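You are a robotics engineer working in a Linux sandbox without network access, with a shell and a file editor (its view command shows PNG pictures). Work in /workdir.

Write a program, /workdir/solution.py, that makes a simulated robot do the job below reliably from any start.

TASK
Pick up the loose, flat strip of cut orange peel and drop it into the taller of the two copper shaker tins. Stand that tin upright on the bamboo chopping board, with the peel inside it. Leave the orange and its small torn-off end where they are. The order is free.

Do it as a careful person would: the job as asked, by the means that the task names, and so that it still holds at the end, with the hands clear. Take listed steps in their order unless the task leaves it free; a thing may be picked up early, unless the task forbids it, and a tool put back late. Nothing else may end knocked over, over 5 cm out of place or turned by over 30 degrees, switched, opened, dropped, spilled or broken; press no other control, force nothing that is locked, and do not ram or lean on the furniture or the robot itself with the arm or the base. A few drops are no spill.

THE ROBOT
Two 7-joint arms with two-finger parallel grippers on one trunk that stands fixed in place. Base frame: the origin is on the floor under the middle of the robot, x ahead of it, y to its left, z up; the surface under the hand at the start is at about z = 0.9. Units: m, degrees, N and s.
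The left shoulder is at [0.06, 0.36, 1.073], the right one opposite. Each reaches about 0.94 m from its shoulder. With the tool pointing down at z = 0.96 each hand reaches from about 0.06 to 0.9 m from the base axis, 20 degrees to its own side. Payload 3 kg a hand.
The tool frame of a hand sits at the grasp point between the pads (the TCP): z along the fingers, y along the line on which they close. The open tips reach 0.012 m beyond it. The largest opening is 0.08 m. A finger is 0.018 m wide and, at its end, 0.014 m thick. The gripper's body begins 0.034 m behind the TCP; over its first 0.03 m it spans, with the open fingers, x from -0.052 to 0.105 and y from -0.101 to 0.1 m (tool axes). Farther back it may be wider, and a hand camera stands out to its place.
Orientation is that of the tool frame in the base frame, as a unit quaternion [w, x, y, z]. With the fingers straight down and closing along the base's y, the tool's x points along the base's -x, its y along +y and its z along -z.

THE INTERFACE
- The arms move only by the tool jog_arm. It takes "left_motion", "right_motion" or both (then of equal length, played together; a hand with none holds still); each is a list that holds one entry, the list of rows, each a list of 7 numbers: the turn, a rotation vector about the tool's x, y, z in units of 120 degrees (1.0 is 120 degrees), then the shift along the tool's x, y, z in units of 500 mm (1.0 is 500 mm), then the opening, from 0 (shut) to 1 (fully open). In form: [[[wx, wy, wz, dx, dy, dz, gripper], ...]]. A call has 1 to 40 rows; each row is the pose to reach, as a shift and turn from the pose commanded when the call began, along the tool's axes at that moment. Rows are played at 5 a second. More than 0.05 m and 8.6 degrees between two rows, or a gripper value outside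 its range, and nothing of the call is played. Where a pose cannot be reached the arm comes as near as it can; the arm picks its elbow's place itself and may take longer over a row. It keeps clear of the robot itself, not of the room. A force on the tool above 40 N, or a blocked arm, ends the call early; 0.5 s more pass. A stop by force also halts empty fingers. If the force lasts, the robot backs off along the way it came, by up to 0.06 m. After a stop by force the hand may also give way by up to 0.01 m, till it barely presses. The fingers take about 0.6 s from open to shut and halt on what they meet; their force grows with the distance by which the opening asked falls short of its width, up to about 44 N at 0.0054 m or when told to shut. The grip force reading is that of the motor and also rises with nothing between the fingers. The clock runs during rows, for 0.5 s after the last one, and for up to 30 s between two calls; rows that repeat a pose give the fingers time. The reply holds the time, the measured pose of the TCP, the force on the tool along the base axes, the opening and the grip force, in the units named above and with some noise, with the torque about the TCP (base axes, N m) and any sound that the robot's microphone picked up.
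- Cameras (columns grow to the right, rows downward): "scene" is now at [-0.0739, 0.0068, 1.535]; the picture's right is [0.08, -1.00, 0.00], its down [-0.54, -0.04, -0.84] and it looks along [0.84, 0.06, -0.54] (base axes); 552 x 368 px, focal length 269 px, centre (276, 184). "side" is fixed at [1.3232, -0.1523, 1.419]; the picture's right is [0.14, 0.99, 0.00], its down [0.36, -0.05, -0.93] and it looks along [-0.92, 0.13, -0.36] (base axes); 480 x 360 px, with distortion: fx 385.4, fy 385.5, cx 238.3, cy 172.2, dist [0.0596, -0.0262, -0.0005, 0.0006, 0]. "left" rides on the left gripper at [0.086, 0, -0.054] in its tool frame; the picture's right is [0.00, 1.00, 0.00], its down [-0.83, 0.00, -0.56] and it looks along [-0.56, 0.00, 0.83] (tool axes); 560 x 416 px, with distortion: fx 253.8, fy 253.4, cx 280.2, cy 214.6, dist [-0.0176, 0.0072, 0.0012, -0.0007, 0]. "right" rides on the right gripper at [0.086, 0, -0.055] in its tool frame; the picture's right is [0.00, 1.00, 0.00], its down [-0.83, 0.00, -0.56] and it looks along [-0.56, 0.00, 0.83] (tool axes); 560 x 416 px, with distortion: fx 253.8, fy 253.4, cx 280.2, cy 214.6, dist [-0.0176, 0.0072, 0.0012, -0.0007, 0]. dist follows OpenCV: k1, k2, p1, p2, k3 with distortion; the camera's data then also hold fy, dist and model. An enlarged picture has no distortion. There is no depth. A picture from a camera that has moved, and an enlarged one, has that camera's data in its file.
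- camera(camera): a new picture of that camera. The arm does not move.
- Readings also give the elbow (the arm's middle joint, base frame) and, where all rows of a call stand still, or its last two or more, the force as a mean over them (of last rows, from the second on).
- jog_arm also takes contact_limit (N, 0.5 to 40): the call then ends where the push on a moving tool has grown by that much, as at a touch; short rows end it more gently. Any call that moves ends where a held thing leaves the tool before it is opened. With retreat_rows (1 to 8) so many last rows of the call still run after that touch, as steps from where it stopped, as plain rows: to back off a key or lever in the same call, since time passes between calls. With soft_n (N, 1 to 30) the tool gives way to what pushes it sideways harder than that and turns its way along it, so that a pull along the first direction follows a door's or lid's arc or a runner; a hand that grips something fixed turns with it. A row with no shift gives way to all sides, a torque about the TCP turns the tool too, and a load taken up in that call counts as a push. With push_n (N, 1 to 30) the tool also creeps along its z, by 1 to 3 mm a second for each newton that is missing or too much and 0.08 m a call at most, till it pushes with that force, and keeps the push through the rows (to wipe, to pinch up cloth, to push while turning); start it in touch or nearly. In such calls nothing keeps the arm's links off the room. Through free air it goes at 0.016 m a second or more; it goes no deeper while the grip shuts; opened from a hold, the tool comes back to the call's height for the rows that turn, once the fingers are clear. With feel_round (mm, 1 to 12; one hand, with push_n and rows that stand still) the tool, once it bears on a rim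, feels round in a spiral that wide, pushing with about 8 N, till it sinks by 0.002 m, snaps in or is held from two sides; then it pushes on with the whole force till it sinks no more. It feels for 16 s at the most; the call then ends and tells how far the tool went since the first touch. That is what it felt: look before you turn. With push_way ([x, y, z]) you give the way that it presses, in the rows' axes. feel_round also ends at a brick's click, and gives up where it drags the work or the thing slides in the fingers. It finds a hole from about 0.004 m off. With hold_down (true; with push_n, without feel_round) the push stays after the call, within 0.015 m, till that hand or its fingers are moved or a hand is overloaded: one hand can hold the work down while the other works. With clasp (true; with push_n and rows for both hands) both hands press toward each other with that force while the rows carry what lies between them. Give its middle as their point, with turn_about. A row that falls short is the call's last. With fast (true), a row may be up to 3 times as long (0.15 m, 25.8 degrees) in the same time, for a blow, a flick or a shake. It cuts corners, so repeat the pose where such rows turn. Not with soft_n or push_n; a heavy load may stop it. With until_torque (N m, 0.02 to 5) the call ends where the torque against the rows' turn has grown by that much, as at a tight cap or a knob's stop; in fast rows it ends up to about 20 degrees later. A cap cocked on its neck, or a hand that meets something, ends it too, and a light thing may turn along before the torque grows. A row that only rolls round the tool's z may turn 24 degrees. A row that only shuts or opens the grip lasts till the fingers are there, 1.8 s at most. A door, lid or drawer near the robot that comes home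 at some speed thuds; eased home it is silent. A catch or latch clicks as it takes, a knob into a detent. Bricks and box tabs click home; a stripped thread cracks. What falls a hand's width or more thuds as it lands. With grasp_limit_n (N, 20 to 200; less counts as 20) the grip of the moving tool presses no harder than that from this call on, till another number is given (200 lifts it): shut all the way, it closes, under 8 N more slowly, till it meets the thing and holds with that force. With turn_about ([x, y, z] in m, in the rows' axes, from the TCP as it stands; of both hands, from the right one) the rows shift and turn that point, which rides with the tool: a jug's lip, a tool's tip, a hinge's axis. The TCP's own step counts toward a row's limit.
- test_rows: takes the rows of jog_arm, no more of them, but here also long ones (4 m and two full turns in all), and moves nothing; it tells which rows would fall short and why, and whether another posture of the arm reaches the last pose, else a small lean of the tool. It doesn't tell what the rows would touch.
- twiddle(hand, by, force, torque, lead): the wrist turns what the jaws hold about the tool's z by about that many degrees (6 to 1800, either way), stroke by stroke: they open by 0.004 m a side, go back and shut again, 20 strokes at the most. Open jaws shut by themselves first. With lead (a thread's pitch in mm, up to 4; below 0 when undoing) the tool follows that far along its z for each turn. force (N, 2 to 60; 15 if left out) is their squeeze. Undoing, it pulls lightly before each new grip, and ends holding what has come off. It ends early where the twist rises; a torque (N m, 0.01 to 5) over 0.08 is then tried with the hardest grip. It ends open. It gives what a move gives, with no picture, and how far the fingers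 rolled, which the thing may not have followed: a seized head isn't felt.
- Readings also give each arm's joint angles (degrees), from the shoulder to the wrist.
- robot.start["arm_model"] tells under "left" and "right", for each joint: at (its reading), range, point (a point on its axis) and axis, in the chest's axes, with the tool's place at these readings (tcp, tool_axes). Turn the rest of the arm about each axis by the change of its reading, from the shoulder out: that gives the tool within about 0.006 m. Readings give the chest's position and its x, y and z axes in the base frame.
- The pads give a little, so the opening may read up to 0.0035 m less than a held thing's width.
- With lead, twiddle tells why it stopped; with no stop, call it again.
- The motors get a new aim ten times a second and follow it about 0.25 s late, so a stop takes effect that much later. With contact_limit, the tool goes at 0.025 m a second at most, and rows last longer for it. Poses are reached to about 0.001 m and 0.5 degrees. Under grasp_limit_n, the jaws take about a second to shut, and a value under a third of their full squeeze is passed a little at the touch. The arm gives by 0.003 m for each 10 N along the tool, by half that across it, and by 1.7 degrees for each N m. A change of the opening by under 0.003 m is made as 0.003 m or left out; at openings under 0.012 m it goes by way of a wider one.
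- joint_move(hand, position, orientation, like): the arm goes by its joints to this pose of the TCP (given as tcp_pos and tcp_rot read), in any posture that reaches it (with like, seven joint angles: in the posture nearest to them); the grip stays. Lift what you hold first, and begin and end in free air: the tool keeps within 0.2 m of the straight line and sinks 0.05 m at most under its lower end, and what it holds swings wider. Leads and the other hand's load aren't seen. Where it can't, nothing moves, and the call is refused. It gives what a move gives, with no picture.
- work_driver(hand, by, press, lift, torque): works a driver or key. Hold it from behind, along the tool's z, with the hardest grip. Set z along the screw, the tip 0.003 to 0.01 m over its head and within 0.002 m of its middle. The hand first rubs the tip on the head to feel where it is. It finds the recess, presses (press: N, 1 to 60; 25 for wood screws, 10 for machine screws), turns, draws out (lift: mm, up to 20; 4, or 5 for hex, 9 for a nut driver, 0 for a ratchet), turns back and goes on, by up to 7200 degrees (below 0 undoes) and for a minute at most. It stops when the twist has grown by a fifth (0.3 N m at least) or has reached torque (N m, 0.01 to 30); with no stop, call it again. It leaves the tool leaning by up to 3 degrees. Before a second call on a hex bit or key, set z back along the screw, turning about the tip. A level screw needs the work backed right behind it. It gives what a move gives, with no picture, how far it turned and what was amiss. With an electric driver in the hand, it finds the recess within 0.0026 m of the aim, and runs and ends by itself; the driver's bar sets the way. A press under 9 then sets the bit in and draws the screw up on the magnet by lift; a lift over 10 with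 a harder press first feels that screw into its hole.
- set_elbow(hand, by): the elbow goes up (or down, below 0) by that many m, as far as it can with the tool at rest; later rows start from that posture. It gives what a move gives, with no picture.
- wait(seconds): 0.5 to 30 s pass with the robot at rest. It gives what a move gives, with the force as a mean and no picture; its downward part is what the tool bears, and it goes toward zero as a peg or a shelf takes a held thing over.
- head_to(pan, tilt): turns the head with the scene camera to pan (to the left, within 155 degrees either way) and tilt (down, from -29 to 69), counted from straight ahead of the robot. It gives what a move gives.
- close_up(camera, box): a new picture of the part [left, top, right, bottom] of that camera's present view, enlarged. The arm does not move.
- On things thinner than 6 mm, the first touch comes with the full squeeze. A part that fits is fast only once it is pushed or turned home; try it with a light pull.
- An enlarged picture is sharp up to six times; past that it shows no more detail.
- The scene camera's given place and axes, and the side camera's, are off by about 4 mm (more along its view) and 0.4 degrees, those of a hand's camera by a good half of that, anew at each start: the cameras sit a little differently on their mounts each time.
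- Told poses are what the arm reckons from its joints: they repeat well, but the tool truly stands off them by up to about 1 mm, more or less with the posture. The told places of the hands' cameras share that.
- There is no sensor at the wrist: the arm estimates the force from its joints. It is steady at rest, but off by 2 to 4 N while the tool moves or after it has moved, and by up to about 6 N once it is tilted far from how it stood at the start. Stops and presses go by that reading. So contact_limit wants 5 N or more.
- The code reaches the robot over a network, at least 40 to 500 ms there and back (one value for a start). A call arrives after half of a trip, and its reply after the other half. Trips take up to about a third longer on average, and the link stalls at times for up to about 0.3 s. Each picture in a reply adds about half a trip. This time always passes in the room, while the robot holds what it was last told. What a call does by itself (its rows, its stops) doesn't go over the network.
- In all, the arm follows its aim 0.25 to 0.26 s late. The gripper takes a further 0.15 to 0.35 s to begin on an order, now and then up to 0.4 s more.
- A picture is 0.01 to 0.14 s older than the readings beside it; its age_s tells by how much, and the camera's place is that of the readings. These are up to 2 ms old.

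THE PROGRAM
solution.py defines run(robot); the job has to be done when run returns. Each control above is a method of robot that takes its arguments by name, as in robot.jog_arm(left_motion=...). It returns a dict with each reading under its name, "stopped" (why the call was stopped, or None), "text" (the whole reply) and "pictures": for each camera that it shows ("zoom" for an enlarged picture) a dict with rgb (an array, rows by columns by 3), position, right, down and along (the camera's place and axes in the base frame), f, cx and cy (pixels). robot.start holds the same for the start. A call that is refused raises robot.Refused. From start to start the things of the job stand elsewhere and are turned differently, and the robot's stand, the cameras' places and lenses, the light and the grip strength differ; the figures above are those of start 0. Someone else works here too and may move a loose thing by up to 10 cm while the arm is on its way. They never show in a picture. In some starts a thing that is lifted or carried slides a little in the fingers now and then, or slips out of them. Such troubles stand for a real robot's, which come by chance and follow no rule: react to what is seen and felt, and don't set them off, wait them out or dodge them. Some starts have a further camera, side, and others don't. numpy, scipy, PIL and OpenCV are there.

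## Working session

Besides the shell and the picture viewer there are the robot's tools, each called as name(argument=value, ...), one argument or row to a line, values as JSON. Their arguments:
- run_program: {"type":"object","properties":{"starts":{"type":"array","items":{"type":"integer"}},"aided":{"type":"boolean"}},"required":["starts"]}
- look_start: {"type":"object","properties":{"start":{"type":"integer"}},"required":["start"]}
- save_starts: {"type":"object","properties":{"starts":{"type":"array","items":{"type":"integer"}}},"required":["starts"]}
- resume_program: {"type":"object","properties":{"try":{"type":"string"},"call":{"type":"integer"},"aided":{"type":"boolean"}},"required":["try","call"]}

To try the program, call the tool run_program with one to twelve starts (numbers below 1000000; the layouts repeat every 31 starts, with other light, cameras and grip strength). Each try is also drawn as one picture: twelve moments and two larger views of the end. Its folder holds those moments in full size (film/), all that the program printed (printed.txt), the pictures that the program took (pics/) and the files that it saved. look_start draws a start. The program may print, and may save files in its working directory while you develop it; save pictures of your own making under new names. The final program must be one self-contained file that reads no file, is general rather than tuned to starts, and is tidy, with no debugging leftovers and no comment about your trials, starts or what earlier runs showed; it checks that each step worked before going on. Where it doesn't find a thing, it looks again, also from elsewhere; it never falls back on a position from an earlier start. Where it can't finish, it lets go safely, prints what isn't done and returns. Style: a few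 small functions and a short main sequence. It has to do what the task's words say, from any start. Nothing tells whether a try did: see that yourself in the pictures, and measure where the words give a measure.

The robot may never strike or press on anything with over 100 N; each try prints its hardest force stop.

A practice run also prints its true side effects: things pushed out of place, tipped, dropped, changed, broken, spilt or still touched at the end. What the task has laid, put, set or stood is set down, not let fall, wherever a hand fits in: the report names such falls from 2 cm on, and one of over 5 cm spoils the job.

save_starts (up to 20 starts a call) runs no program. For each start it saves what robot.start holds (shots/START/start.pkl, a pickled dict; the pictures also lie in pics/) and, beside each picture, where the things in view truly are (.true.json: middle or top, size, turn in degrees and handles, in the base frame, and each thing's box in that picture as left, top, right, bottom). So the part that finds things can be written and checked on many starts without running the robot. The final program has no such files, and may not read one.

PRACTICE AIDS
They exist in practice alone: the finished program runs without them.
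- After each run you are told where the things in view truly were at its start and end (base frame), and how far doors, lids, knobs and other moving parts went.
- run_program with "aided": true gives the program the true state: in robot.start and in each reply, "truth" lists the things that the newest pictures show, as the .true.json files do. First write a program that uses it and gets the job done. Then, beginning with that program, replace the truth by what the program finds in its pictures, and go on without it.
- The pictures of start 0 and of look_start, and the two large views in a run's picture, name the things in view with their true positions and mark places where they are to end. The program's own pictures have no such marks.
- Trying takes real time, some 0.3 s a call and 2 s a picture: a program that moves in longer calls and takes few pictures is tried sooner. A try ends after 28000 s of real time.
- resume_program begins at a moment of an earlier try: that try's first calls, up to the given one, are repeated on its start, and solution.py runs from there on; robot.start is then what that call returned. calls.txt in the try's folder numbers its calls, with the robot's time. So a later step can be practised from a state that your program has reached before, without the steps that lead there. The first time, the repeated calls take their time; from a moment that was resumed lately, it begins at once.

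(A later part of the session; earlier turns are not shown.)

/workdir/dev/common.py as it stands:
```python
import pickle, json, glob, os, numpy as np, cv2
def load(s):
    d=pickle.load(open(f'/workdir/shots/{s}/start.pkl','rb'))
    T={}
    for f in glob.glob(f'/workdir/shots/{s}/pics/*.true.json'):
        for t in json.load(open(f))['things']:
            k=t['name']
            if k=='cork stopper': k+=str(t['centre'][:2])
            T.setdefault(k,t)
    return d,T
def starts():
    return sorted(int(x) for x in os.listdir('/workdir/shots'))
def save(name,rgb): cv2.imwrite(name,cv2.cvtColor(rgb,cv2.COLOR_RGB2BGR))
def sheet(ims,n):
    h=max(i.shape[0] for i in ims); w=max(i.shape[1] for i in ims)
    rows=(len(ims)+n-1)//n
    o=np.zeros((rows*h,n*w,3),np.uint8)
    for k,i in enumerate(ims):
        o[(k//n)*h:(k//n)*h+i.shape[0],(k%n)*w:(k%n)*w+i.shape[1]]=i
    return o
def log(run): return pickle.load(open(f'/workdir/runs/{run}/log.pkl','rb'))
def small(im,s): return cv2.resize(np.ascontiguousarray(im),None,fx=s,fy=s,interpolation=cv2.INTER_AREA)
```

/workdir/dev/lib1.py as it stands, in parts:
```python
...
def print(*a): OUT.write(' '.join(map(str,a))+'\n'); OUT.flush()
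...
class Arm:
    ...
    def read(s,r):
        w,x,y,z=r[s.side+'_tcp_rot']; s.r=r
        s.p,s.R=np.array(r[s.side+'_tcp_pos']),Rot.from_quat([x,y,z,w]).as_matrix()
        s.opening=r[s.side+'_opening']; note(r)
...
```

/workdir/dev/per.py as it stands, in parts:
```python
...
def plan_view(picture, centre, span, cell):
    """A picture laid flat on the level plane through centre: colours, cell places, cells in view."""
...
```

View /workdir/dev/s.png

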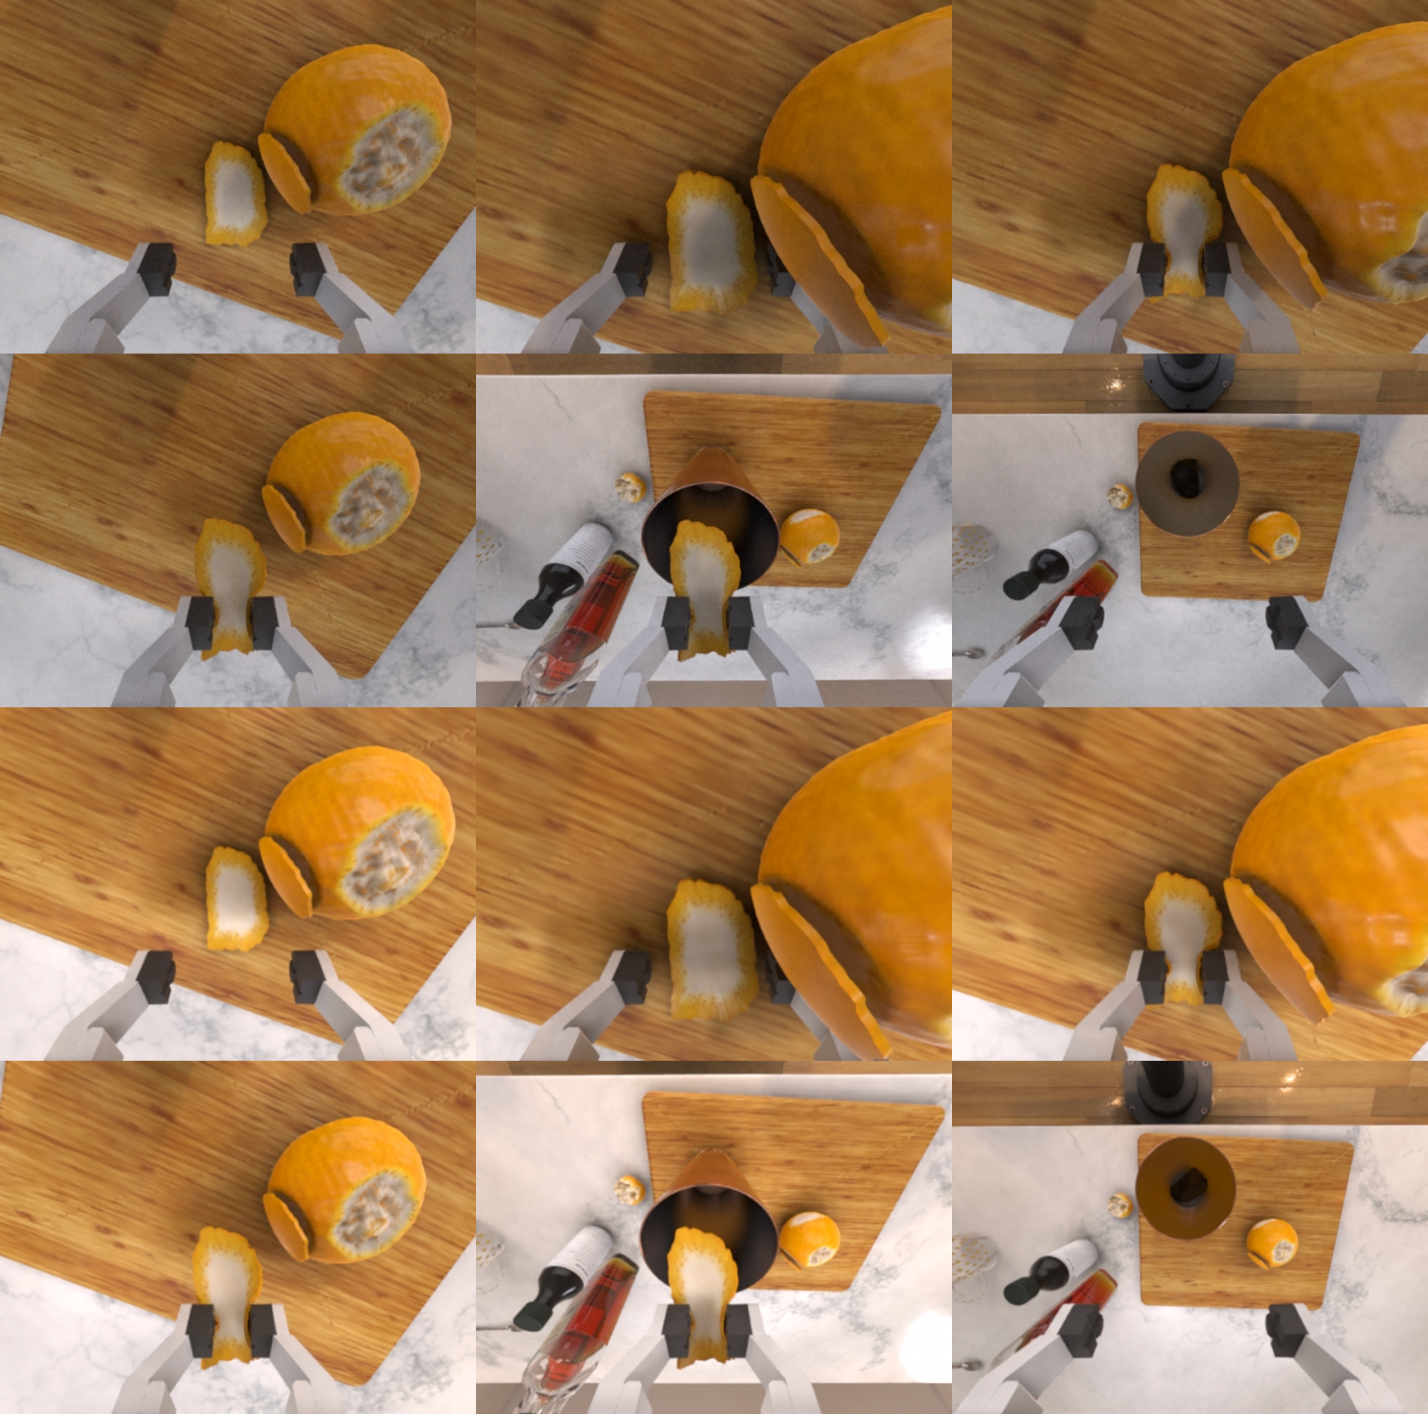

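```bash
cd /workdir/dev; cat > per2.py <<'E'
from per import *
COUNTER_Z, BOARD_Z = 0.90, 0.918
BOARD_HALF=np.array([0.14,0.165])
PEEL_HALF=np.array([0.030,0.016])
ORANGE_R, END_R = 0.039, 0.021
TIN_HEIGHT, TIN_R, FOOT_R = 0.176, 0.045, 0.031
Found = namedtuple("Found", "centre yaw score")

def heading(yaw):
    return np.array([np.cos(np.radians(yaw)), np.sin(np.radians(yaw)), 0.0])

def outline(offsets, half, yaw, power):
    """Below 1 inside an oval (power 2) or oblong (high power) of these half sizes."""
    along, across = (np.abs(offsets @ heading(yaw + 90 * k)) / half[k] for k in range(2))
    return (along ** power + across ** power) ** (1 / power)

def best_shape(mask, grid, half, yaws=(0,), power=2):
    """Where the mask fills a shape best and is emptiest in a band around it."""
    cell = grid[1, 0, 0] - grid[0, 0, 0]
    band = max(0.008, 4 * cell)
    offsets = level_grid(np.zeros(3), np.hypot(*half) + band, cell)
    best = Found(grid[0, 0], 0, 0)
    for yaw in yaws:
        inner, outer = (outline(offsets, np.add(half, b), yaw, power) < 1 for b in (0, band))
        kernel = inner / inner.sum() - (outer & ~inner) / (outer & ~inner).sum()
        score = cv2.filter2D(mask.astype(np.float32), -1, kernel, borderType=cv2.BORDER_CONSTANT)
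        if score.max() > best.score:
            best = Found(grid[np.unravel_index(score.argmax(), score.shape)], yaw, score.max())
    return best

def level_grid(centre, span, cell):
    xs, ys = (np.arange(-round(s / cell), round(s / cell) + 1) * cell for s in np.broadcast_to(span, 2))
    return centre + np.stack(np.meshgrid(xs, ys, [0.0], indexing="ij"), -1)[:, :, 0]

def tints(view):
    red, green, blue = np.moveaxis(cv2.GaussianBlur(view, (0, 0), 0.7) + 3, 2, 0)
    return green / red, blue / red

def find_board(picture):
    view, grid, seen = plan_view(picture, np.array([0.65, 0.1, BOARD_Z]), (0.3, 0.5), 0.004)
    green, blue = tints(view)
    return best_shape(seen & (blue < 0.6) & (green > 0.5) & (green < 0.85), grid, BOARD_HALF, range(-90, 90, 2), 20)

def hidden_by(balls, picture, grid):
    rays = grid - picture["position"]
    rays /= np.linalg.norm(rays, axis=2, keepdims=True)
    hidden = np.zeros(grid.shape[:2], bool)
    for *centre, radius in balls:
        hidden |= np.linalg.norm(np.cross(rays, centre - picture["position"]), axis=2) < radius
    return hidden

def fruit_mask(picture, board, balls):
    view, grid, seen = plan_view(picture, board.centre + [0, 0, 0.006], 0.28, 0.0015)
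    green, blue = tints(view)
    seen &= ~hidden_by(balls, picture, grid)
    on_board = seen & (outline(grid - board.centre, BOARD_HALF - 0.012, board.yaw, 20) < 1)
    beside = outline(grid - board.centre, BOARD_HALF + 0.012, board.yaw, 20) > 1
    bamboo = np.median(blue[on_board])
    skin = seen & (blue < np.where(beside, 1.3, 0.75) * bamboo) & (green > 0.85 * np.median(green[on_board]))
    pith = on_board & (blue > 1.5 * bamboo)
    return ndimage.binary_fill_holes(ndimage.binary_closing(skin | pith)), grid

def find_ball(picture, board, balls, radius, height):
    mask, grid = fruit_mask(picture, board, balls)
    eye = picture["position"]
    scale = (eye[2] - height) / (eye[2] - grid[0, 0, 2])
    return best_shape(mask, eye + (grid - eye) * scale, (radius, radius))

def find_peel(picture, board, balls):
    return best_shape(*fruit_mask(picture, board, balls), PEEL_HALF, range(-90, 90, 5), 3)

def tin_balls(rim):
    return [(*rim[:2], rim[2] - depth, TIN_R + 0.003 - 0.08 * depth) for depth in np.linspace(0.01, 0.165, 9)]
E
cat > t4.py <<'E'
from common import *
from per2 import *
import time
ims=[]
for s in [1,2,4,5,6,7,8,9]:
    L=log(f'007_start{s}')
    get=lambda tag,cam='left':[e for e in L if e['tag']==tag and e['cam']==cam][0]
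    T=get('survey')['truth']; t=time.time()
    for cam in ['scene','right','left']:
        b=find_board(get('survey',cam)['pic']); print(s,cam,np.round((b.centre-T['chopping board']['top'])*1000)[:2],b.yaw,round(b.score,2),end=' | ')
    print(round(time.time()-t,2))
    for tag in ['survey','board','peel_high','peel_hover','peel_in','inside']:
        e=get(tag); T=e['truth']
        balls=tin_balls(np.array(T['large copper shaker tin']['centre'])+[0,0,.088])
        o=find_ball(e['pic'],b,balls,ORANGE_R,BOARD_Z+0.037)
        if tag=='board': o0=o
        oo=o if tag in('survey','board') else o0
        balls.append((*oo.centre,ORANGE_R+0.005))
        p=find_peel(e['pic'],b,balls)
        en=find_ball(e['pic'],b,balls+([(*p.centre,0.035)] if p.score>0.7 else []),END_R,0.917)
        tr=lambda n,f: np.round((f.centre-T[n]['centre'])*1000)[:2] if n in T else None
        print('   ',tag,'or',tr('part-peeled orange',o),round(o.score,2),'peel',tr('orange peel',p),p.yaw,round(p.score,2),'end',tr('torn orange end',en),round(en.score,2))
        if s in (1,4,7):
            m,g=fruit_mask(e['pic'],b,balls[:-1]); v,_,_=plan_view(e['pic'],b.centre+[0,0,.006],.28,.0015); v=v.astype(np.uint8); v[m]=(v[m]*0.5+[0,0,127]).astype(np.uint8); ims.append(v[60:320,20:330])
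save('s.png',sheet(ims,6))
E
python3 t4.py
```

```text
1 scene [-20. -33.] 88 0.68 | 1 right [  4. -53.] -90 0.72 | 1 left [ 8. 35.] 88 0.67 | 0.73
    survey or [-4. -3.] 0.69 peel [-215. -150.] -90 0.65 end None 0.54
    board or [-3. -2.] 0.79 peel [4. 1.] 30 0.72 end [173.  43.] 0.44
    peel_high or [-5. -2.] 0.7 peel [  55. -160.] -90 0.64 end [133. 223.] 0.55
    peel_hover or [-7.  8.] 0.56 peel [33. 77.] 35 0.64 end [196. 178.] 0.64
    peel_in or [-0. -6.] 0.49 peel [-9. -3.] 15 0.61 end [102. 208.] 0.54
    inside or [-1. -4.] 0.68 peel [-172.  308.] -85 0.68 end [-195.  435.] 0.69
2 scene [ -6. -33.] 88 0.69 | 2 right [  6. -45.] 88 0.66 | 2 left [ 6. 35.] 88 0.67 | 0.71
    survey or [-5.  2.] 0.61 peel [-218. -148.] -90 0.65 end None 0.57
    board or [-5. -1.] 0.65 peel [-265.  276.] -90 0.75 end [-94.  55.] 0.63
    peel_high or [-3. -3.] 0.77 peel [2. 2.] 40 0.67 end [132. 224.] 0.62
    peel_hover or [-7.  6.] 0.6 peel [34. 78.] 45 0.65 end [194. 178.] 0.65
    peel_in or [ 2. -5.] 0.49 peel [-8. -5.] 40 0.59 end [195. 166.] 0.53
    inside or [-1. -6.] 0.63 peel [-70. -47.] -85 0.63 end [-95.  53.] 0.59
4 scene [-18. -32.] 88 0.67 | 4 right [ -6. -44.] -88 0.76 | 4 left [-2. 36.] 88 0.66 | 0.7
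    survey or [-6. -2.] 0.73 peel [-303.  -75.] 40 0.63 end None 0.58
    board or [-6. -1.] 0.81 peel [-222. -149.] -90 0.8 end [118. 216.] 0.62
    peel_high or [-9.  0.] 0.68 peel [  53. -159.] -90 0.64 end [131. 224.] 0.55
    peel_hover or [-11.  11.] 0.55 peel [  39. -141.] 5 0.64 end [146. 296.] 0.61
    peel_in or [  5. -10.] 0.5 peel [ 47. -46.] -25 0.62 end [100. 207.] 0.54
    inside or [-3. -3.] 0.67 peel [190. -56.] -90 0.58 end [-198.  432.] 0.48
5 scene [-14. -39.] 86 0.67 | 5 right [  6. -47.] 88 0.71 | 5 left [ 2. 37.] 88 0.66 | 0.7
    survey or [-8. -0.] 0.63 peel [-288. -239.] 0 0.75 end None 0.56
    board or [-5. -1.] 0.77 peel [-218. -149.] -90 0.76 end [-153.  514.] 0.6
    peel_high or [-5. -0.] 0.67 peel [  55. -158.] -90 0.61 end [133. 225.] 0.57
    peel_hover or [-9. 11.] 0.55 peel [  40. -142.] 5 0.68 end [151. 298.] 0.59
    peel_in or [  7. -22.] 0.48 peel [ 53. -46.] -25 0.59 end [192. 167.] 0.52
    inside or [-1. -4.] 0.6 peel [-169. -126.] -90 0.72 end [-197.  190.] 0.61
6 scene [-2. 39.] 88 0.69 | 6 right [  2. -49.] 88 0.66 | 6 left [ 6. 43.] 88 0.67 | 0.7
    survey or [-5.  6.] 0.63 peel [-217. -142.] -90 0.65 end None 0.58
    board or [-6.  3.] 0.68 peel [-266.  274.] -90 0.74 end [-94.  60.] 0.63
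    peel_high or [-3.  1.] 0.77 peel [2. 7.] 40 0.64 end [135. 228.] 0.61
    peel_hover or [-8. 10.] 0.59 peel [  38. -137.] 0 0.69 end [194. 183.] 0.65
    peel_in or [ 2. -3.] 0.49 peel [-10.  -2.] 35 0.58 end [195. 172.] 0.52
    inside or [-1. -1.] 0.62 peel [-77. -59.] -65 0.59 end [-95.  58.] 0.56
7 scene [-4. 48.] 88 0.69 | 7 right [  8. -52.] -90 0.73 | 7 left [ 8. 36.] 88 0.66 | 0.7
    survey or [-4. -2.] 0.72 peel [-263.  278.] -90 0.85 end None 0.56
    board or [-3. -4.] 0.81 peel [6. 0.] 25 0.74 end [173.  45.] 0.44
    peel_high or [-3. -2.] 0.74 peel [  56. -159.] -90 0.63 end [135. 223.] 0.58
    peel_hover or [-6.  6.] 0.59 peel [  40. -141.] 5 0.66 end [198. 175.] 0.61
    peel_in or [ 2. -5.] 0.51 peel [-8. -6.] 30 0.64 end [105. 208.] 0.57
    inside or [ 1. -5.] 0.69 peel [-164.   67.] -90 0.69 end [-197.  176.] 0.6
8 scene [ -2. -39.] 88 0.69 | 8 right [  6. -47.] 88 0.71 | 8 left [ 6. 41.] 88 0.68 | 0.7
    survey or [-5.  4.] 0.62 peel [-218. -144.] -90 0.57 end None 0.57
    board or [-6.  1.] 0.77 peel [4. 2.] 35 0.67 end [-97.  57.] 0.61
    peel_high or [-6.  4.] 0.63 peel [  56. -157.] -90 0.56 end [134. 227.] 0.55
    peel_hover or [-10.  18.] 0.53 peel [  43. -138.] 5 0.69 end [197. 183.] 0.61
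    peel_in or [ 1. -2.] 0.47 peel [ 55. -41.] -25 0.61 end [195. 169.] 0.56
    inside or [1. 0.] 0.59 peel [-172.  311.] -90 0.7 end [-199.  368.] 0.56
9 scene [-10. -38.] 88 0.66 | 9 right [  6. -42.] 88 0.72 | 9 left [ 6. 42.] 88 0.65 | 0.7
    survey or [-1.  5.] 0.69 peel [-214. -143.] -90 0.66 end [135. 227.] 0.54
    board or [-3.  1.] 0.77 peel [-212. -144.] -90 0.78 end [-145.  137.] 0.61
    peel_high or [-1.  2.] 0.81 peel [  56. -153.] -90 0.64 end [136. 227.] 0.58
    peel_hover or [-4.  8.] 0.66 peel [  38. -138.] 5 0.69 end [193. 184.] 0.63
    peel_in or [ 3. -2.] 0.5 peel [-10.  -2.] 30 0.66 end [103. 213.] 0.57
    inside or [ 2. -2.] 0.75 peel [224. 202.] 85 0.61 end [-194.  434.] 0.66
```

View /workdir/dev/s.png

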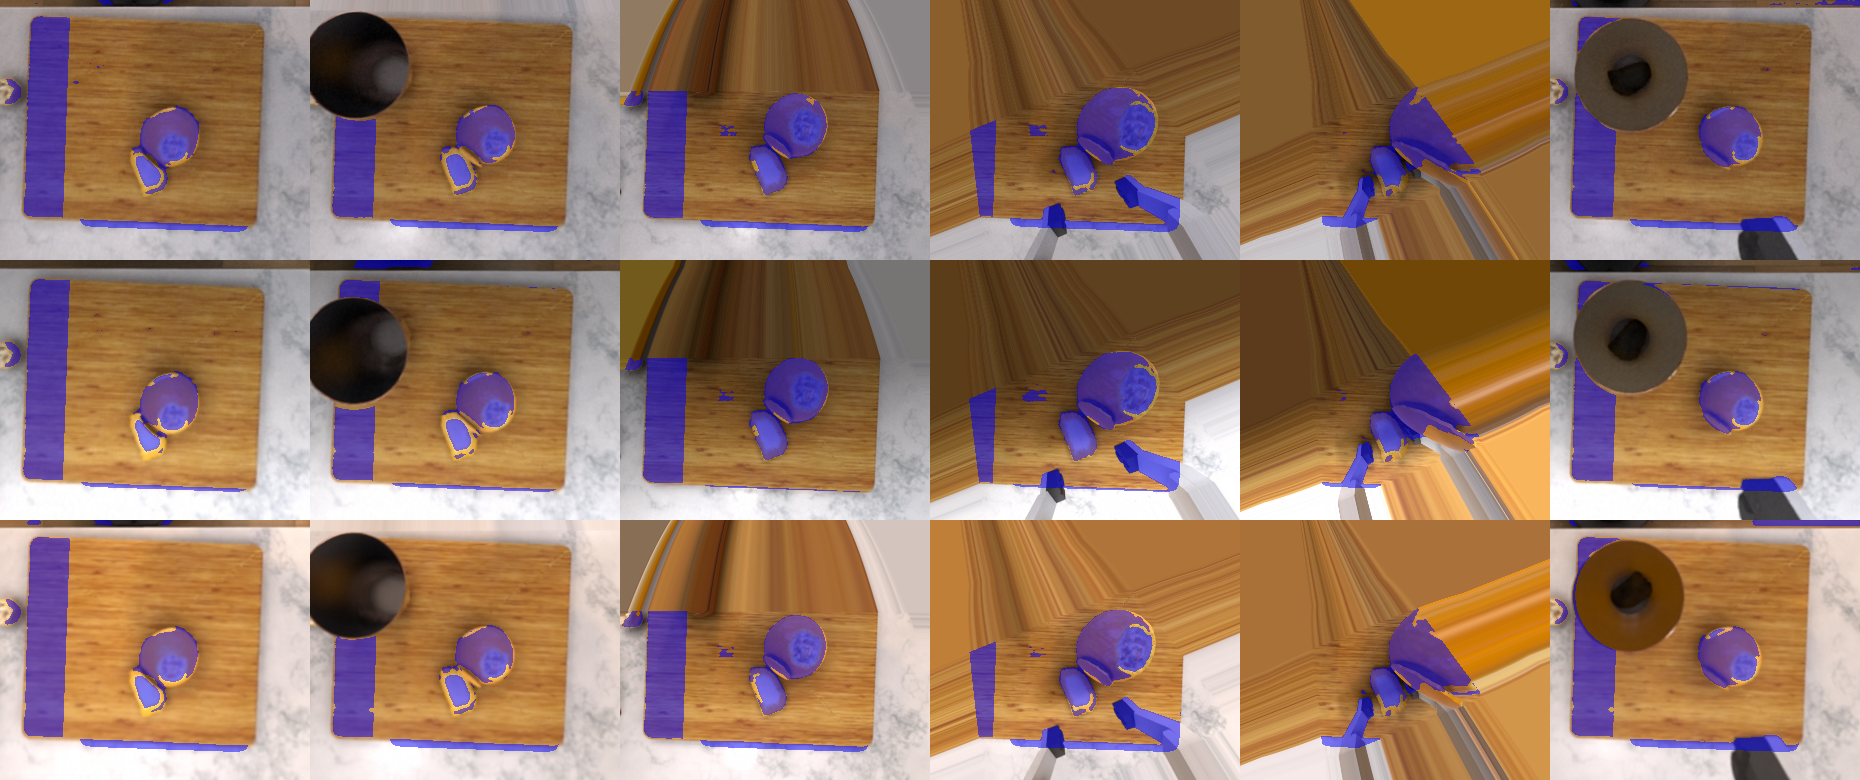

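```bash
cd /workdir/dev; cat > t5.py <<'E'
from common import *
from per2 import *
ims=[]
def fb(picture):
    view, grid, seen = plan_view(picture, np.array([0.65, 0.1, BOARD_Z]), (0.3, 0.5), 0.002)
    green, blue = tints(view)
    wood = cv2.morphologyEx(np.uint8(seen & (blue < 0.6) & (green > 0.5) & (green < 0.9)), cv2.MORPH_OPEN, np.ones((9, 9)))
    out=[]
    for c in cv2.findContours(wood, cv2.RETR_EXTERNAL, cv2.CHAIN_APPROX_NONE)[0]:
        pts=np.float32(grid[c[:,0,1],c[:,0,0],:2])
        m,size,yaw=cv2.minAreaRect(pts)
        if min(size)>0.15: out.append((np.round(m,3),np.round(size,3),round(yaw,1),round(cv2.contourArea(pts)/np.prod(size),3)))
    v=view.astype(np.uint8); v[wood>0]=(v[wood>0]*.5+[0,0,127]).astype(np.uint8)
    return out,v
for s in [1,2,4,5,6,7,8,9]:
    L=log(f'007_start{s}')
    get=lambda tag,cam='left':[e for e in L if e['tag']==tag and e['cam']==cam][0]
    T=get('survey')['truth']
    print(s,T['chopping board']['top'],T.get('bamboo chopping board',{}).get('size'))
    for cam in ['scene','left']:
        o,v=fb(get('survey',cam)['pic']); print('   ',cam,o); ims.append(v)
save('s.png',small(sheet(ims,4),.8))
E
python3 t5.py
```

```text
1 [0.578, 0.193, 0.918] [0.358, 0.31, 0.018]
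    scene [(array([0.566, 0.198]), array([0.358, 0.316]), 87.4, np.float64(0.979))]
    left [(array([0.578, 0.19 ]), array([0.357, 0.308]), 87.7, np.float64(0.981))]
2 [0.628, 0.093, 0.918] [0.358, 0.31, 0.018]
    scene [(array([0.624, 0.096]), array([0.354, 0.317]), 87.5, np.float64(0.978))]
    left [(array([0.625, 0.09 ]), array([0.357, 0.308]), 87.6, np.float64(0.98))]
4 [0.628, 0.192, 0.918] [0.358, 0.31, 0.018]
    scene [(array([0.615, 0.198]), array([0.355, 0.314]), 87.6, np.float64(0.979))]
    left [(array([0.623, 0.19 ]), array([0.357, 0.308]), 87.5, np.float64(0.981))]
5 [0.628, 0.143, 0.918] [0.358, 0.31, 0.018]
    scene [(array([0.62 , 0.144]), array([0.356, 0.316]), 87.6, np.float64(0.976))]
    left [(array([0.624, 0.14 ]), array([0.358, 0.309]), 87.5, np.float64(0.98))]
6 [0.628, 0.093, 0.918] [0.358, 0.31, 0.018]
    scene [(array([0.626, 0.09 ]), array([0.36 , 0.325]), 87.5, np.float64(0.981))]
    left [(array([0.625, 0.097]), array([0.355, 0.307]), 87.5, np.float64(0.98))]
7 [0.578, 0.192, 0.918] [0.358, 0.31, 0.018]
    scene [(array([0.574, 0.198]), array([0.36 , 0.322]), 87.8, np.float64(0.978))]
    left [(array([0.578, 0.188]), array([0.357, 0.307]), 87.7, np.float64(0.98))]
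8 [0.628, 0.143, 0.918] [0.358, 0.31, 0.018]
    scene [(array([0.625, 0.144]), array([0.358, 0.321]), 87.5, np.float64(0.979))]
    left [(array([0.626, 0.142]), array([0.361, 0.311]), 87.6, np.float64(0.979))]
9 [0.628, 0.142, 0.918] [0.358, 0.31, 0.018]
    scene [(array([0.621, 0.14 ]), array([0.351, 0.311]), 87.8, np.float64(0.969))]
    left [(array([0.628, 0.145]), array([0.352, 0.305]), 87.6, np.float64(0.983))]
```

View /workdir/dev/s.png

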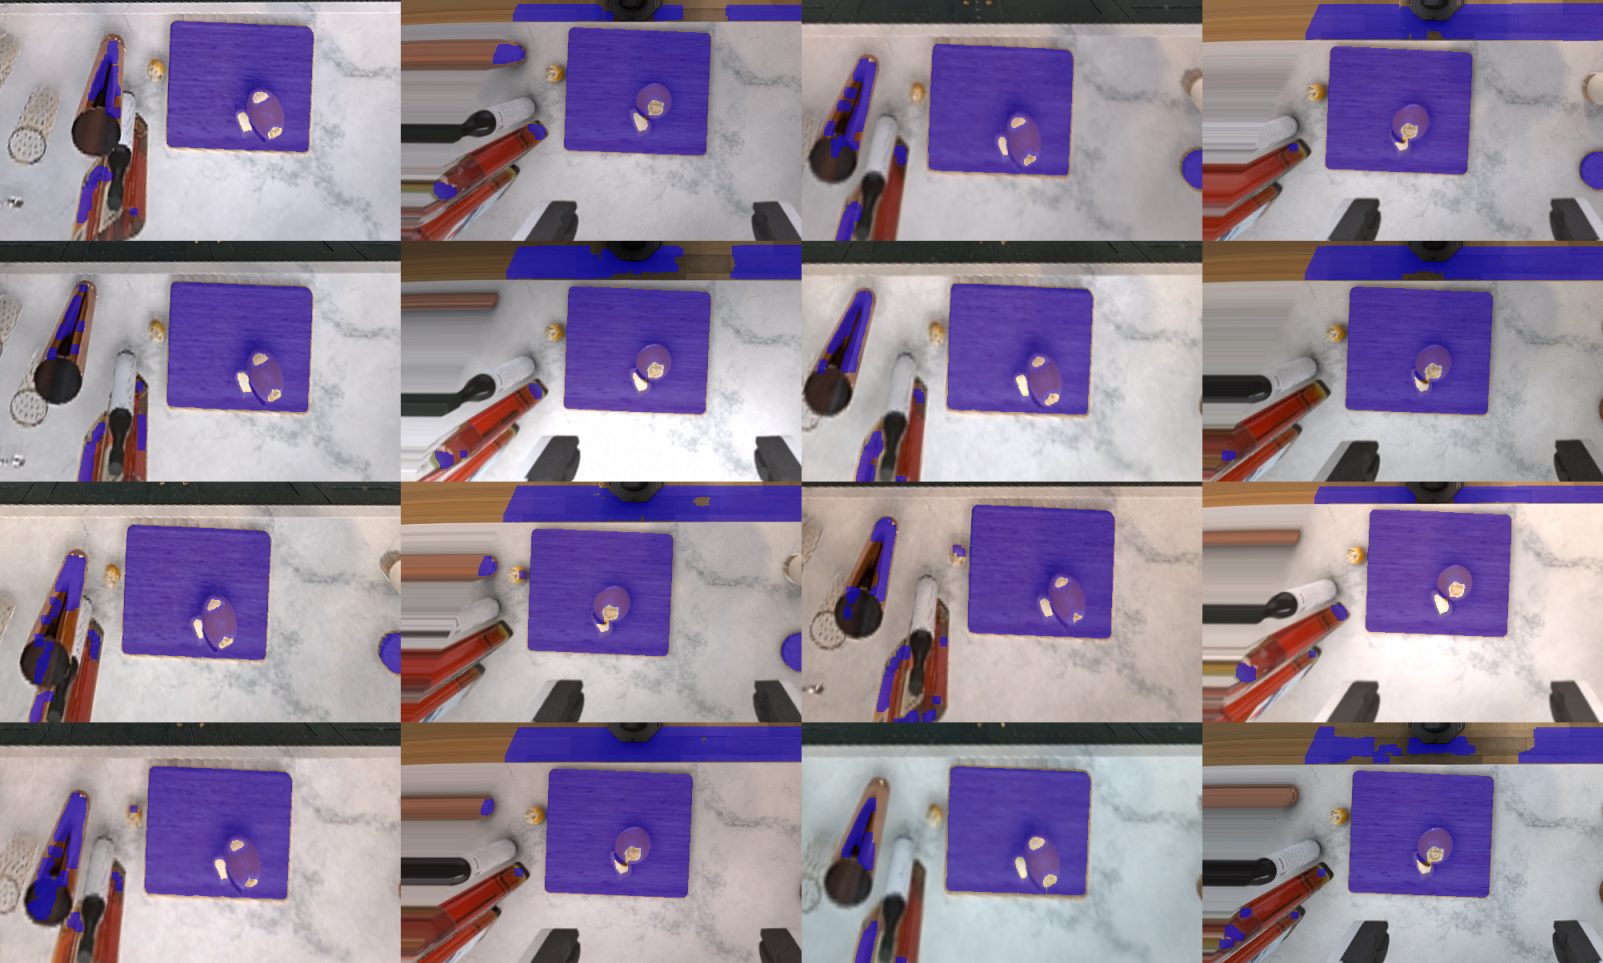

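```bash
cd /workdir/dev; python3 - <<'E'
import re
s=open('per2.py').read()
s=s.replace("BOARD_HALF=np.array([0.14,0.165])","BOARD_HALF=np.array([0.155,0.179])")
a=s.index("def fruit_mask"); b=s.index("def find_ball")
s=s[:a]+'''def fruit_mask(picture, board, balls):
    view, grid, seen = plan_view(picture, board.centre + [0.05, 0, 0.006], (0.21, 0.3), 0.0015)
    green, blue = tints(view)
    seen &= ~hidden_by(balls, picture, grid)
    on_board = seen & (outline(grid - board.centre, BOARD_HALF - 0.01, board.yaw, 20) < 1)
    beside = outline(grid - board.centre, BOARD_HALF + 0.01, board.yaw, 20) > 1
    red, green, blue = (a / np.median(a[on_board]) for a in (view[..., 0], green, blue))
    seen &= (red > 0.7) & (green > 0.85)
    skin = seen & (blue < np.where(beside, 1.7, 0.75))
    pith = ndimage.binary_opening(seen & on_board & (blue > 1.5), iterations=2)
    mask = skin | ndimage.binary_dilation(pith, iterations=4)
    return ndimage.binary_fill_holes(ndimage.binary_closing(mask, iterations=2)), grid

'''+s[b:]
open('per2.py','w').write(s)
t=open('t4.py').read()
t=t.replace("b.centre+[0,0,.006],.28,.0015","b.centre+[0.05,0,.006],(.21,.3),.0015").replace("v[60:320,20:330]","v").replace("sheet(ims,6)","small(sheet(ims,6),.75)")
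open('t4.py','w').write(t)
E
python3 t4.py
```

```text
1 scene [-12.   7.] -2 0.87 | 1 right [ 16. -41.] -90 0.68 | 1 left [ 0. -1.] -2 0.95 | 0.73
    survey or [-1. -1.] 0.64 peel [ 6. -4.] 25 0.67 end None 0.67
    board or [-2. -1.] 0.76 peel [-9. -4.] 45 0.61 end [134. 225.] 0.6
    peel_high or [-4. -2.] 0.77 peel [-12.  -6.] 50 0.6 end [102. 207.] 0.57
    peel_hover or [-6. 13.] 0.55 peel [-11.  -4.] 45 0.59 end [105. 209.] 0.59
    peel_in or [-1. -5.] 0.47 peel [ 52. -49.] -30 0.81 end [105. 208.] 0.61
    inside or [ 3. -0.] 0.6 peel [ 163. -154.] 35 0.51 end [ 1. -0.] 0.45
2 scene [-2.  3.] -2 0.87 | 2 right [-2. -5.] -2 0.9 | 2 left [-2. -1.] -2 0.94 | 0.67
    survey or [-5.  0.] 0.57 peel [11. -1.] 85 0.7 end None 0.76
    board or [-0. -1.] 0.6 peel [ 5. -4.] 40 0.74 end [152. -43.] 0.47
    peel_high or [-3. -3.] 0.77 peel [-10.  -4.] 45 0.61 end [133. 222.] 0.59
    peel_hover or [-5. 11.] 0.58 peel [-10.  -4.] 45 0.61 end [106. 209.] 0.58
    peel_in or [ 1. -4.] 0.48 peel [ 50. -47.] -30 0.81 end [106. 208.] 0.59
    inside or [-5. -7.] 0.6 peel [ 169. -152.] 35 0.53 end [-1. -0.] 0.55
4 scene [-14.   8.] -2 0.91 | 4 right [-6. -8.] -4 0.71 | 4 left [-6.  0.] -2 0.94 | 0.77
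    survey or [-3. -2.] 0.6 peel [-0. -5.] 40 0.81 end None 0.51
    board or [-4.  6.] 0.68 peel [  18. -255.] 35 0.59 end [129. 223.] 0.54
    peel_high or [-8.  0.] 0.73 peel [-15.  -3.] 55 0.6 end [130. 224.] 0.57
    peel_hover or [-9. 15.] 0.55 peel [-12.  -3.] 50 0.59 end [103. 208.] 0.57
    peel_in or [-1. -4.] 0.5 peel [ 48. -48.] -30 0.77 end [103. 207.] 0.58
    inside or [2. 2.] 0.59 peel [ 158. -156.] 40 0.49 end [184. 348.] 0.52
5 scene [-6.  1.] -2 0.88 | 5 right [-2. -7.] -2 0.85 | 5 left [-6. -3.] -2 0.94 | 0.7
    survey or [-3. -1.] 0.6 peel [ 7. -4.] 55 0.79 end None 0.55
    board or [-1. -0.] 0.67 peel [-2. -1.] 40 0.71 end [141. -38.] 0.57
    peel_high or [-5. -1.] 0.7 peel [-12.  -3.] 50 0.6 end [102. 208.] 0.56
    peel_hover or [-7. 15.] 0.56 peel [-11.  -3.] 45 0.59 end [105. 210.] 0.59
    peel_in or [-0. -4.] 0.46 peel [ 46. -45.] -25 0.74 end [106. 209.] 0.6
    inside or [3. 1.] 0.63 peel [ 164. -163.] 40 0.54 end [-1.  1.] 0.52
6 scene [-2. -1.] -4 0.73 | 6 right [-6. -9.] -2 0.93 | 6 left [-2.  3.] -2 0.95 | 0.69
    survey or [-5.  5.] 0.59 peel [11.  6.] 85 0.71 end None 0.53
    board or [-2.  4.] 0.62 peel [4. 0.] 30 0.73 end [149. -36.] 0.44
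    peel_high or [-3.  2.] 0.77 peel [-11.   0.] 50 0.56 end [133. 228.] 0.59
    peel_hover or [-5. 14.] 0.58 peel [-10.   0.] 45 0.6 end [104. 212.] 0.58
    peel_in or [ 1. -2.] 0.5 peel [ 50. -43.] -30 0.81 end [106. 211.] 0.59
    inside or [3. 5.] 0.61 peel [ 162. -154.] 35 0.56 end [-1.  5.] 0.49
7 scene [-4.  8.] -2 0.77 | 7 right [ 20. -36.] -90 0.68 | 7 left [ 0. -4.] -2 0.94 | 0.69
    survey or [-1. -3.] 0.64 peel [ 3. -7.] 25 0.68 end None 0.66
    board or [-1. -1.] 0.74 peel [-9. -4.] 45 0.6 end [133. 222.] 0.61
    peel_high or [-3. -2.] 0.78 peel [-9. -4.] 45 0.59 end [135. 223.] 0.58
    peel_hover or [-3. 11.] 0.58 peel [-8. -4.] 45 0.6 end [106. 208.] 0.58
    peel_in or [ 2. -4.] 0.51 peel [ 52. -49.] -30 0.82 end [108. 207.] 0.58
    inside or [ 5. -0.] 0.62 peel [ 169. -158.] 35 0.51 end [187. 334.] 0.46
8 scene [-2.  1.] -2 0.82 | 8 right [-2. -7.] -2 0.84 | 8 left [-2.  1.] -2 0.92 | 0.73
    survey or [-3.  3.] 0.59 peel [ 8. -0.] 55 0.79 end None 0.57
    board or [-2.  4.] 0.69 peel [-1.  3.] 45 0.68 end [132. 226.] 0.61
    peel_high or [-6.  3.] 0.65 peel [-13.  -2.] 50 0.59 end [102. 212.] 0.56
    peel_hover or [-7. 23.] 0.54 peel [-11.  -0.] 50 0.58 end [106. 213.] 0.56
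    peel_in or [-0. -1.] 0.47 peel [ 52. -44.] -25 0.76 end [106. 212.] 0.61
    inside or [4. 6.] 0.63 peel [ 164. -149.] 35 0.43 end [0. 3.] 0.52
9 scene [-6.  2.] -2 0.92 | 9 right [ 2. -2.] -2 0.82 | 9 left [-2.  6.] -2 0.94 | 0.71
    survey or [2. 3.] 0.67 peel [10.  3.] 50 0.78 end [3. 9.] 0.54
    board or [2. 1.] 0.68 peel [4. 5.] 40 0.71 end [147. -31.] 0.41
    peel_high or [-1.  2.] 0.86 peel [-8.  0.] 45 0.62 end [136. 227.] 0.59
    peel_hover or [-3. 12.] 0.61 peel [-8.  2.] 45 0.62 end [106. 213.] 0.59
    peel_in or [ 2. -2.] 0.5 peel [ 49. -42.] -25 0.85 end [106. 213.] 0.6
    inside or [4. 2.] 0.72 peel [ 173. -151.] 35 0.41 end [2. 4.] 0.46
```

View /workdir/dev/s.png

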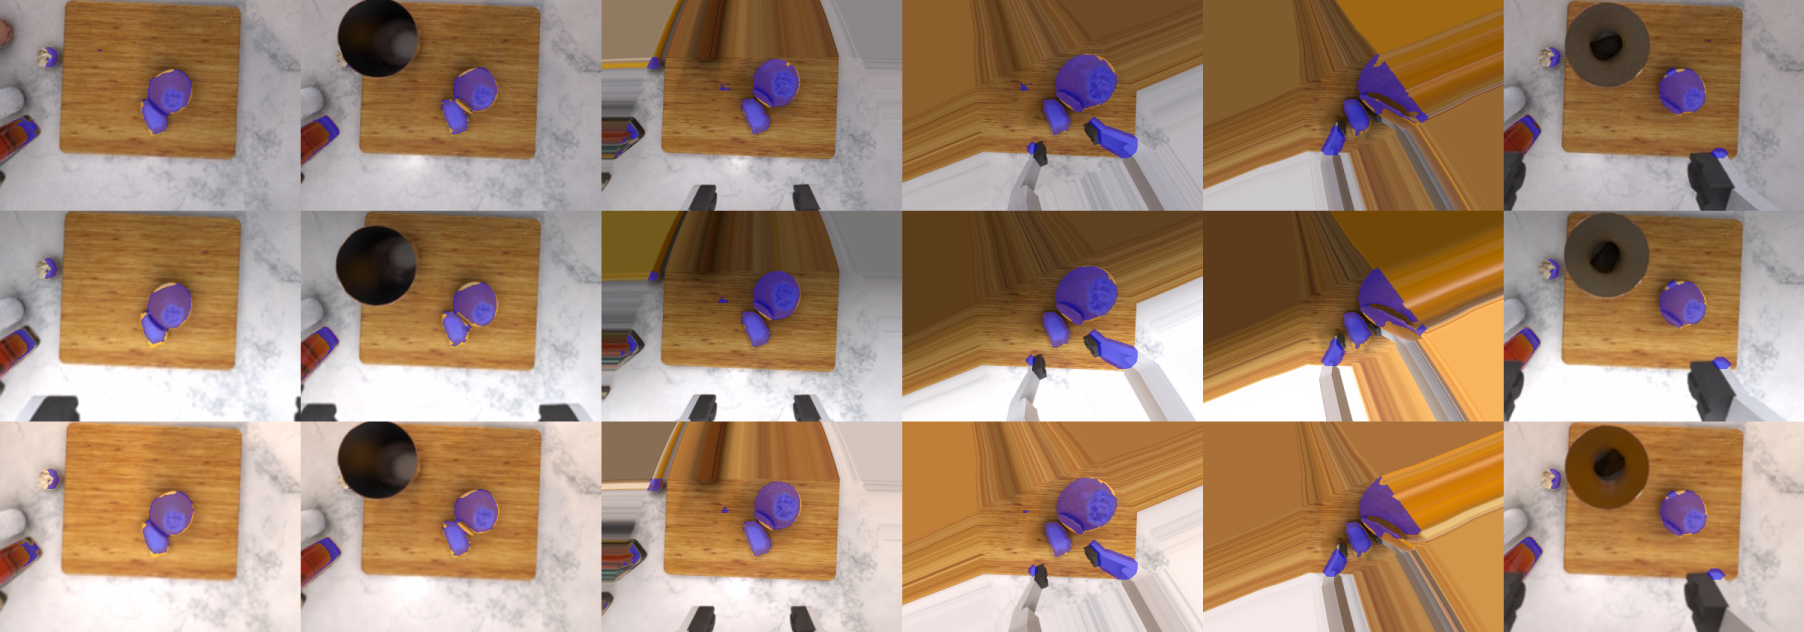

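```bash
cd /workdir/dev; python3 - <<'E'
s=open('per2.py').read()
a=s.index("def fruit_mask"); b=s.index("def tin_balls")
s=s[:a]+'''def skin_and_pith(picture, board, balls):
    view, grid, seen = plan_view(picture, board.centre + [0.05, 0, 0.006], (0.21, 0.3), 0.0015)
    on_board = outline(grid - board.centre, BOARD_HALF + 0.01, board.yaw, 20) < 1
    seen &= ~hidden_by(balls, picture, grid)
    red, green, blue = (a / np.median(a[on_board & seen]) for a in (view[..., 0], *tints(view)))
    warm = seen & (blue < 1.7) & (green > 0.8)
    pith = ndimage.binary_fill_holes(warm) & ~warm & seen & (red > 0.7)
    return warm & (~on_board | (blue < 0.75)), pith, grid

def find_orange(picture, board, balls):
    skin, pith, grid = skin_and_pith(picture, board, balls)
    eye = picture["position"]
    scale = (eye[2] - BOARD_Z - ORANGE_R) / (eye[2] - grid[0, 0, 2])
    return best_shape(ndimage.binary_closing(skin | pith, iterations=3), eye + (grid - eye) * scale, (ORANGE_R, ORANGE_R))

def strips(mask, grid, size, dbg=None):
    labels, count = ndimage.label(ndimage.binary_opening(mask, iterations=3))
    for label in range(1, count + 1):
        points = grid[labels == label]
        spread, axes = np.linalg.eigh(np.cov(points[:, :2].T))
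        ratio = 4 * np.sqrt(spread) / size
        solid = len(points) * 0.0015 ** 2 / (4 * np.pi * np.sqrt(spread.prod()))
        yaw = np.degrees(np.arctan2(axes[1, 1], axes[0, 1]))
        f=Found(points.mean(0), (yaw + 90) % 180 - 90, solid * np.minimum(ratio, 1 / ratio).prod())
        if dbg is not None: dbg.append((f,np.round(ratio*size*1000),round(solid,2)))
        yield f

PITH=(0.022,0.048); SKIN=(0.038,0.068)
def find_peel(picture, board, balls,dbg=None):
    skin, pith, grid = skin_and_pith(picture, board, balls)
    return max([*strips(pith, grid, PITH,dbg), *strips(skin, grid, SKIN,dbg), Found(None, 0, 0)], key=lambda f: f.score)

'''+s[b:]
open('per2.py','w').write(s)
E
cat > t4.py <<'E'
from common import *
from per2 import *
import time
ims=[]
for s in [1,2,4,5,6,7,8,9]:
    L=log(f'007_start{s}')
    get=lambda tag,cam='left':[e for e in L if e['tag']==tag and e['cam']==cam][0]
    b=find_board(get('survey')['pic']); print(s)
    for tag in ['survey','board','peel_high','peel_hover','peel_in','inside']:
        e=get(tag); T=e['truth']
        balls=tin_balls(np.array(T['large copper shaker tin']['centre'])+[0,0,.088])
        o=find_orange(e['pic'],b,balls)
        if tag=='board': o0=o
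        oo=o if tag in('survey','board') else o0
        balls.append((*oo.centre,ORANGE_R+0.003))
        dbg=[];p=find_peel(e['pic'],b,balls,dbg); dbg.sort(key=lambda x:-x[0].score)
        tr=lambda n,f: np.round((f.centre-T[n]['centre'])*1000)[:2].astype(int) if n in T else None
        print('   ',tag,*(('or',tr('part-peeled orange',o),round(o.score,2)) if tag in('survey','board') else ()),*[f"| {tr('orange peel',f)} {f.yaw:.0f} {f.score:.2f} {sz}" for f,sz,so in dbg[:2]])
        if s in (2,4,7):
            m,pi,g=skin_and_pith(e['pic'],b,balls); v,_,_=plan_view(e['pic'],b.centre+[0.05,0,.006],(.21,.3),.0015); v=v.astype(np.uint8); v[m]=(v[m]*0.5+[0,0,127]).astype(np.uint8); v[pi]=[0,255,0]; ims.append(v)
save('s.png',small(sheet(ims,6),.75))
E
python3 t4.py
```

```text
1
    survey or [-5 -3] 0.68 | [ 2 -3] 32 0.80 [26. 47.] | [  23 -254] 36 0.64 [34. 56.]
    board or [-3 -3] 0.78 | [-1 -3] 25 0.76 [28. 49.] | [  22 -254] 34 0.53 [27. 58.]
    peel_high | [-2 -3] 26 0.76 [28. 49.] | [  30 -249] 36 0.31 [22. 41.]
    peel_hover | [-1 -2] 27 0.76 [28. 49.] | [-27   5] 41 0.13 [12. 32.]
    peel_in | [-1 -2] 28 0.75 [28. 50.] | [-32 -11] -85 0.17 [12. 40.]
    inside | [ 159 -154] 39 0.42 [21. 58.] | [  21 -104] -4 0.24 [20. 44.]
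2
    survey or [-8  1] 0.6 | [ 9 -1] 88 0.54 [20. 31.] | [-123 -206] -2 0.36 [26. 46.]
    board or [-5 -1] 0.67 | [ 3 -5] 37 0.85 [24. 48.] | [  23 -258] 36 0.55 [28. 55.]
    peel_high | [-2 -3] 26 0.77 [28. 49.] | [  24 -252] 31 0.46 [25. 56.]
    peel_hover | [ 0 -3] 26 0.79 [27. 48.] | [-30 -11] -66 0.34 [24. 55.]
    peel_in | [-1 -2] 27 0.80 [27. 48.] | [-30  -5] 84 0.24 [20. 47.]
    inside | [ 166 -151] 40 0.45 [23. 55.] | [  27 -105] 10 0.36 [26. 46.]
4
    survey or [-8  0] 0.69 | [ 0 -4] 36 0.90 [22. 47.] | [  17 -256] 36 0.53 [29. 53.]
    board or [-6 -2] 0.79 | [-5 -2] 25 0.76 [28. 48.] | [  15 -255] 35 0.51 [27. 54.]
    peel_high | [-5 -2] 26 0.76 [28. 49.] | [  27 -249] 19 0.26 [20. 36.]
    peel_hover | [-3 -2] 27 0.78 [28. 48.] | [-33  -6] 84 0.24 [18. 48.]
    peel_in | [-2 -2] 26 0.75 [28. 49.] | [-34 -10] -78 0.18 [12. 44.]
    inside | [ 156 -152] 39 0.43 [23. 52.] | [  19 -104] -0 0.24 [21. 46.]
5
    survey or [-8  1] 0.65 | [ 7 -3] 53 0.65 [21. 37.] | [  20 -255] 29 0.42 [23. 52.]
    board or [-7 -2] 0.77 | [-2 -3] 29 0.76 [27. 50.] | [  18 -254] 40 0.57 [29. 56.]
    peel_high | [-2 -2] 26 0.75 [28. 49.] | [  29 -249] 19 0.26 [21. 35.]
    peel_hover | [ 0 -2] 28 0.79 [27. 49.] | [-29  -9] 78 0.21 [16. 49.]
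    peel_in | [ 0 -1] 27 0.74 [28. 50.] | [  8 104] 68 0.26 [15. 46.]
    inside | [ 164 -159] 39 0.44 [22. 56.] | [  23 -114] 10 0.34 [24. 47.]
6
    survey or [-8  8] 0.61 | [10  6] 85 0.52 [20. 31.] | [  16 -249] 58 0.41 [25. 55.]
    board or [-6  3] 0.71 | [1 1] 35 0.84 [24. 48.] | [  21 -248] 35 0.58 [33. 54.]
    peel_high | [-2  1] 25 0.76 [28. 49.] | [  22 -251] 47 0.50 [28. 53.]
    peel_hover | [-1  1] 27 0.80 [27. 48.] | [-32 -13] -81 0.13 [12. 31.]
    peel_in | [-1  1] 27 0.80 [26. 49.] | [-32 -12] -82 0.13 [12. 29.]
    inside | [ 160 -154] 35 0.44 [23. 57.] | [  22 -107] -2 0.26 [20. 46.]
7
    survey or [-4 -3] 0.67 | [ 2 -4] 32 0.76 [27. 49.] | [  22 -253] 36 0.60 [33. 53.]
    board or [-2 -4] 0.78 | [-1 -3] 25 0.75 [28. 49.] | [  20 -254] 36 0.50 [26. 53.]
    peel_high | [ 0 -3] 26 0.77 [28. 49.] | [  28 -251] 34 0.41 [26. 47.]
    peel_hover | [ 1 -2] 27 0.80 [27. 48.] | [-28  -8] 77 0.20 [14. 48.]
    peel_in | [ 1 -2] 26 0.79 [27. 48.] | [-30 -11] -83 0.16 [12. 38.]
    inside | [ 164 -156] 39 0.44 [23. 53.] | [  28 -109] 1 0.28 [20. 44.]
8
    survey or [-8  3] 0.61 | [10 -1] 57 0.62 [20. 35.] | [  24 -251] 27 0.49 [27. 55.]
    board or [-7  1] 0.75 | [0 0] 29 0.77 [27. 49.] | [  20 -252] 36 0.56 [28. 59.]
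    peel_high | [-1  1] 25 0.74 [28. 49.] | [  29 -244] 1 0.48 [30. 45.]
    peel_hover | [1 2] 27 0.75 [28. 49.] | [-30  -3] 84 0.26 [20. 49.]
    peel_in | [1 2] 27 0.74 [28. 50.] | [-32  -5] -78 0.23 [15. 43.]
    inside | [ 161 -149] 40 0.38 [18. 59.] | [  22 -100] -1 0.26 [21. 48.]
9
    survey or [-3  7] 0.68 | [10  3] 60 0.54 [19. 33.] | [  25 -245] 25 0.52 [30. 54.]
    board or [-2  1] 0.73 | [1 2] 29 0.82 [26. 48.] | [  21 -246] 32 0.65 [32. 57.]
    peel_high | [0 2] 27 0.80 [26. 47.] | [  31 -245] 25 0.49 [31. 51.]
    peel_hover | [-1  2] 27 0.80 [26. 47.] | [-29  -3] 82 0.19 [16. 48.]
    peel_in | [-2  2] 27 0.80 [26. 46.] | [-31  -7] -82 0.13 [11. 39.]
    inside | [ 166 -150] 42 0.42 [21. 54.] | [  30 -103] 2 0.25 [21. 44.]
```

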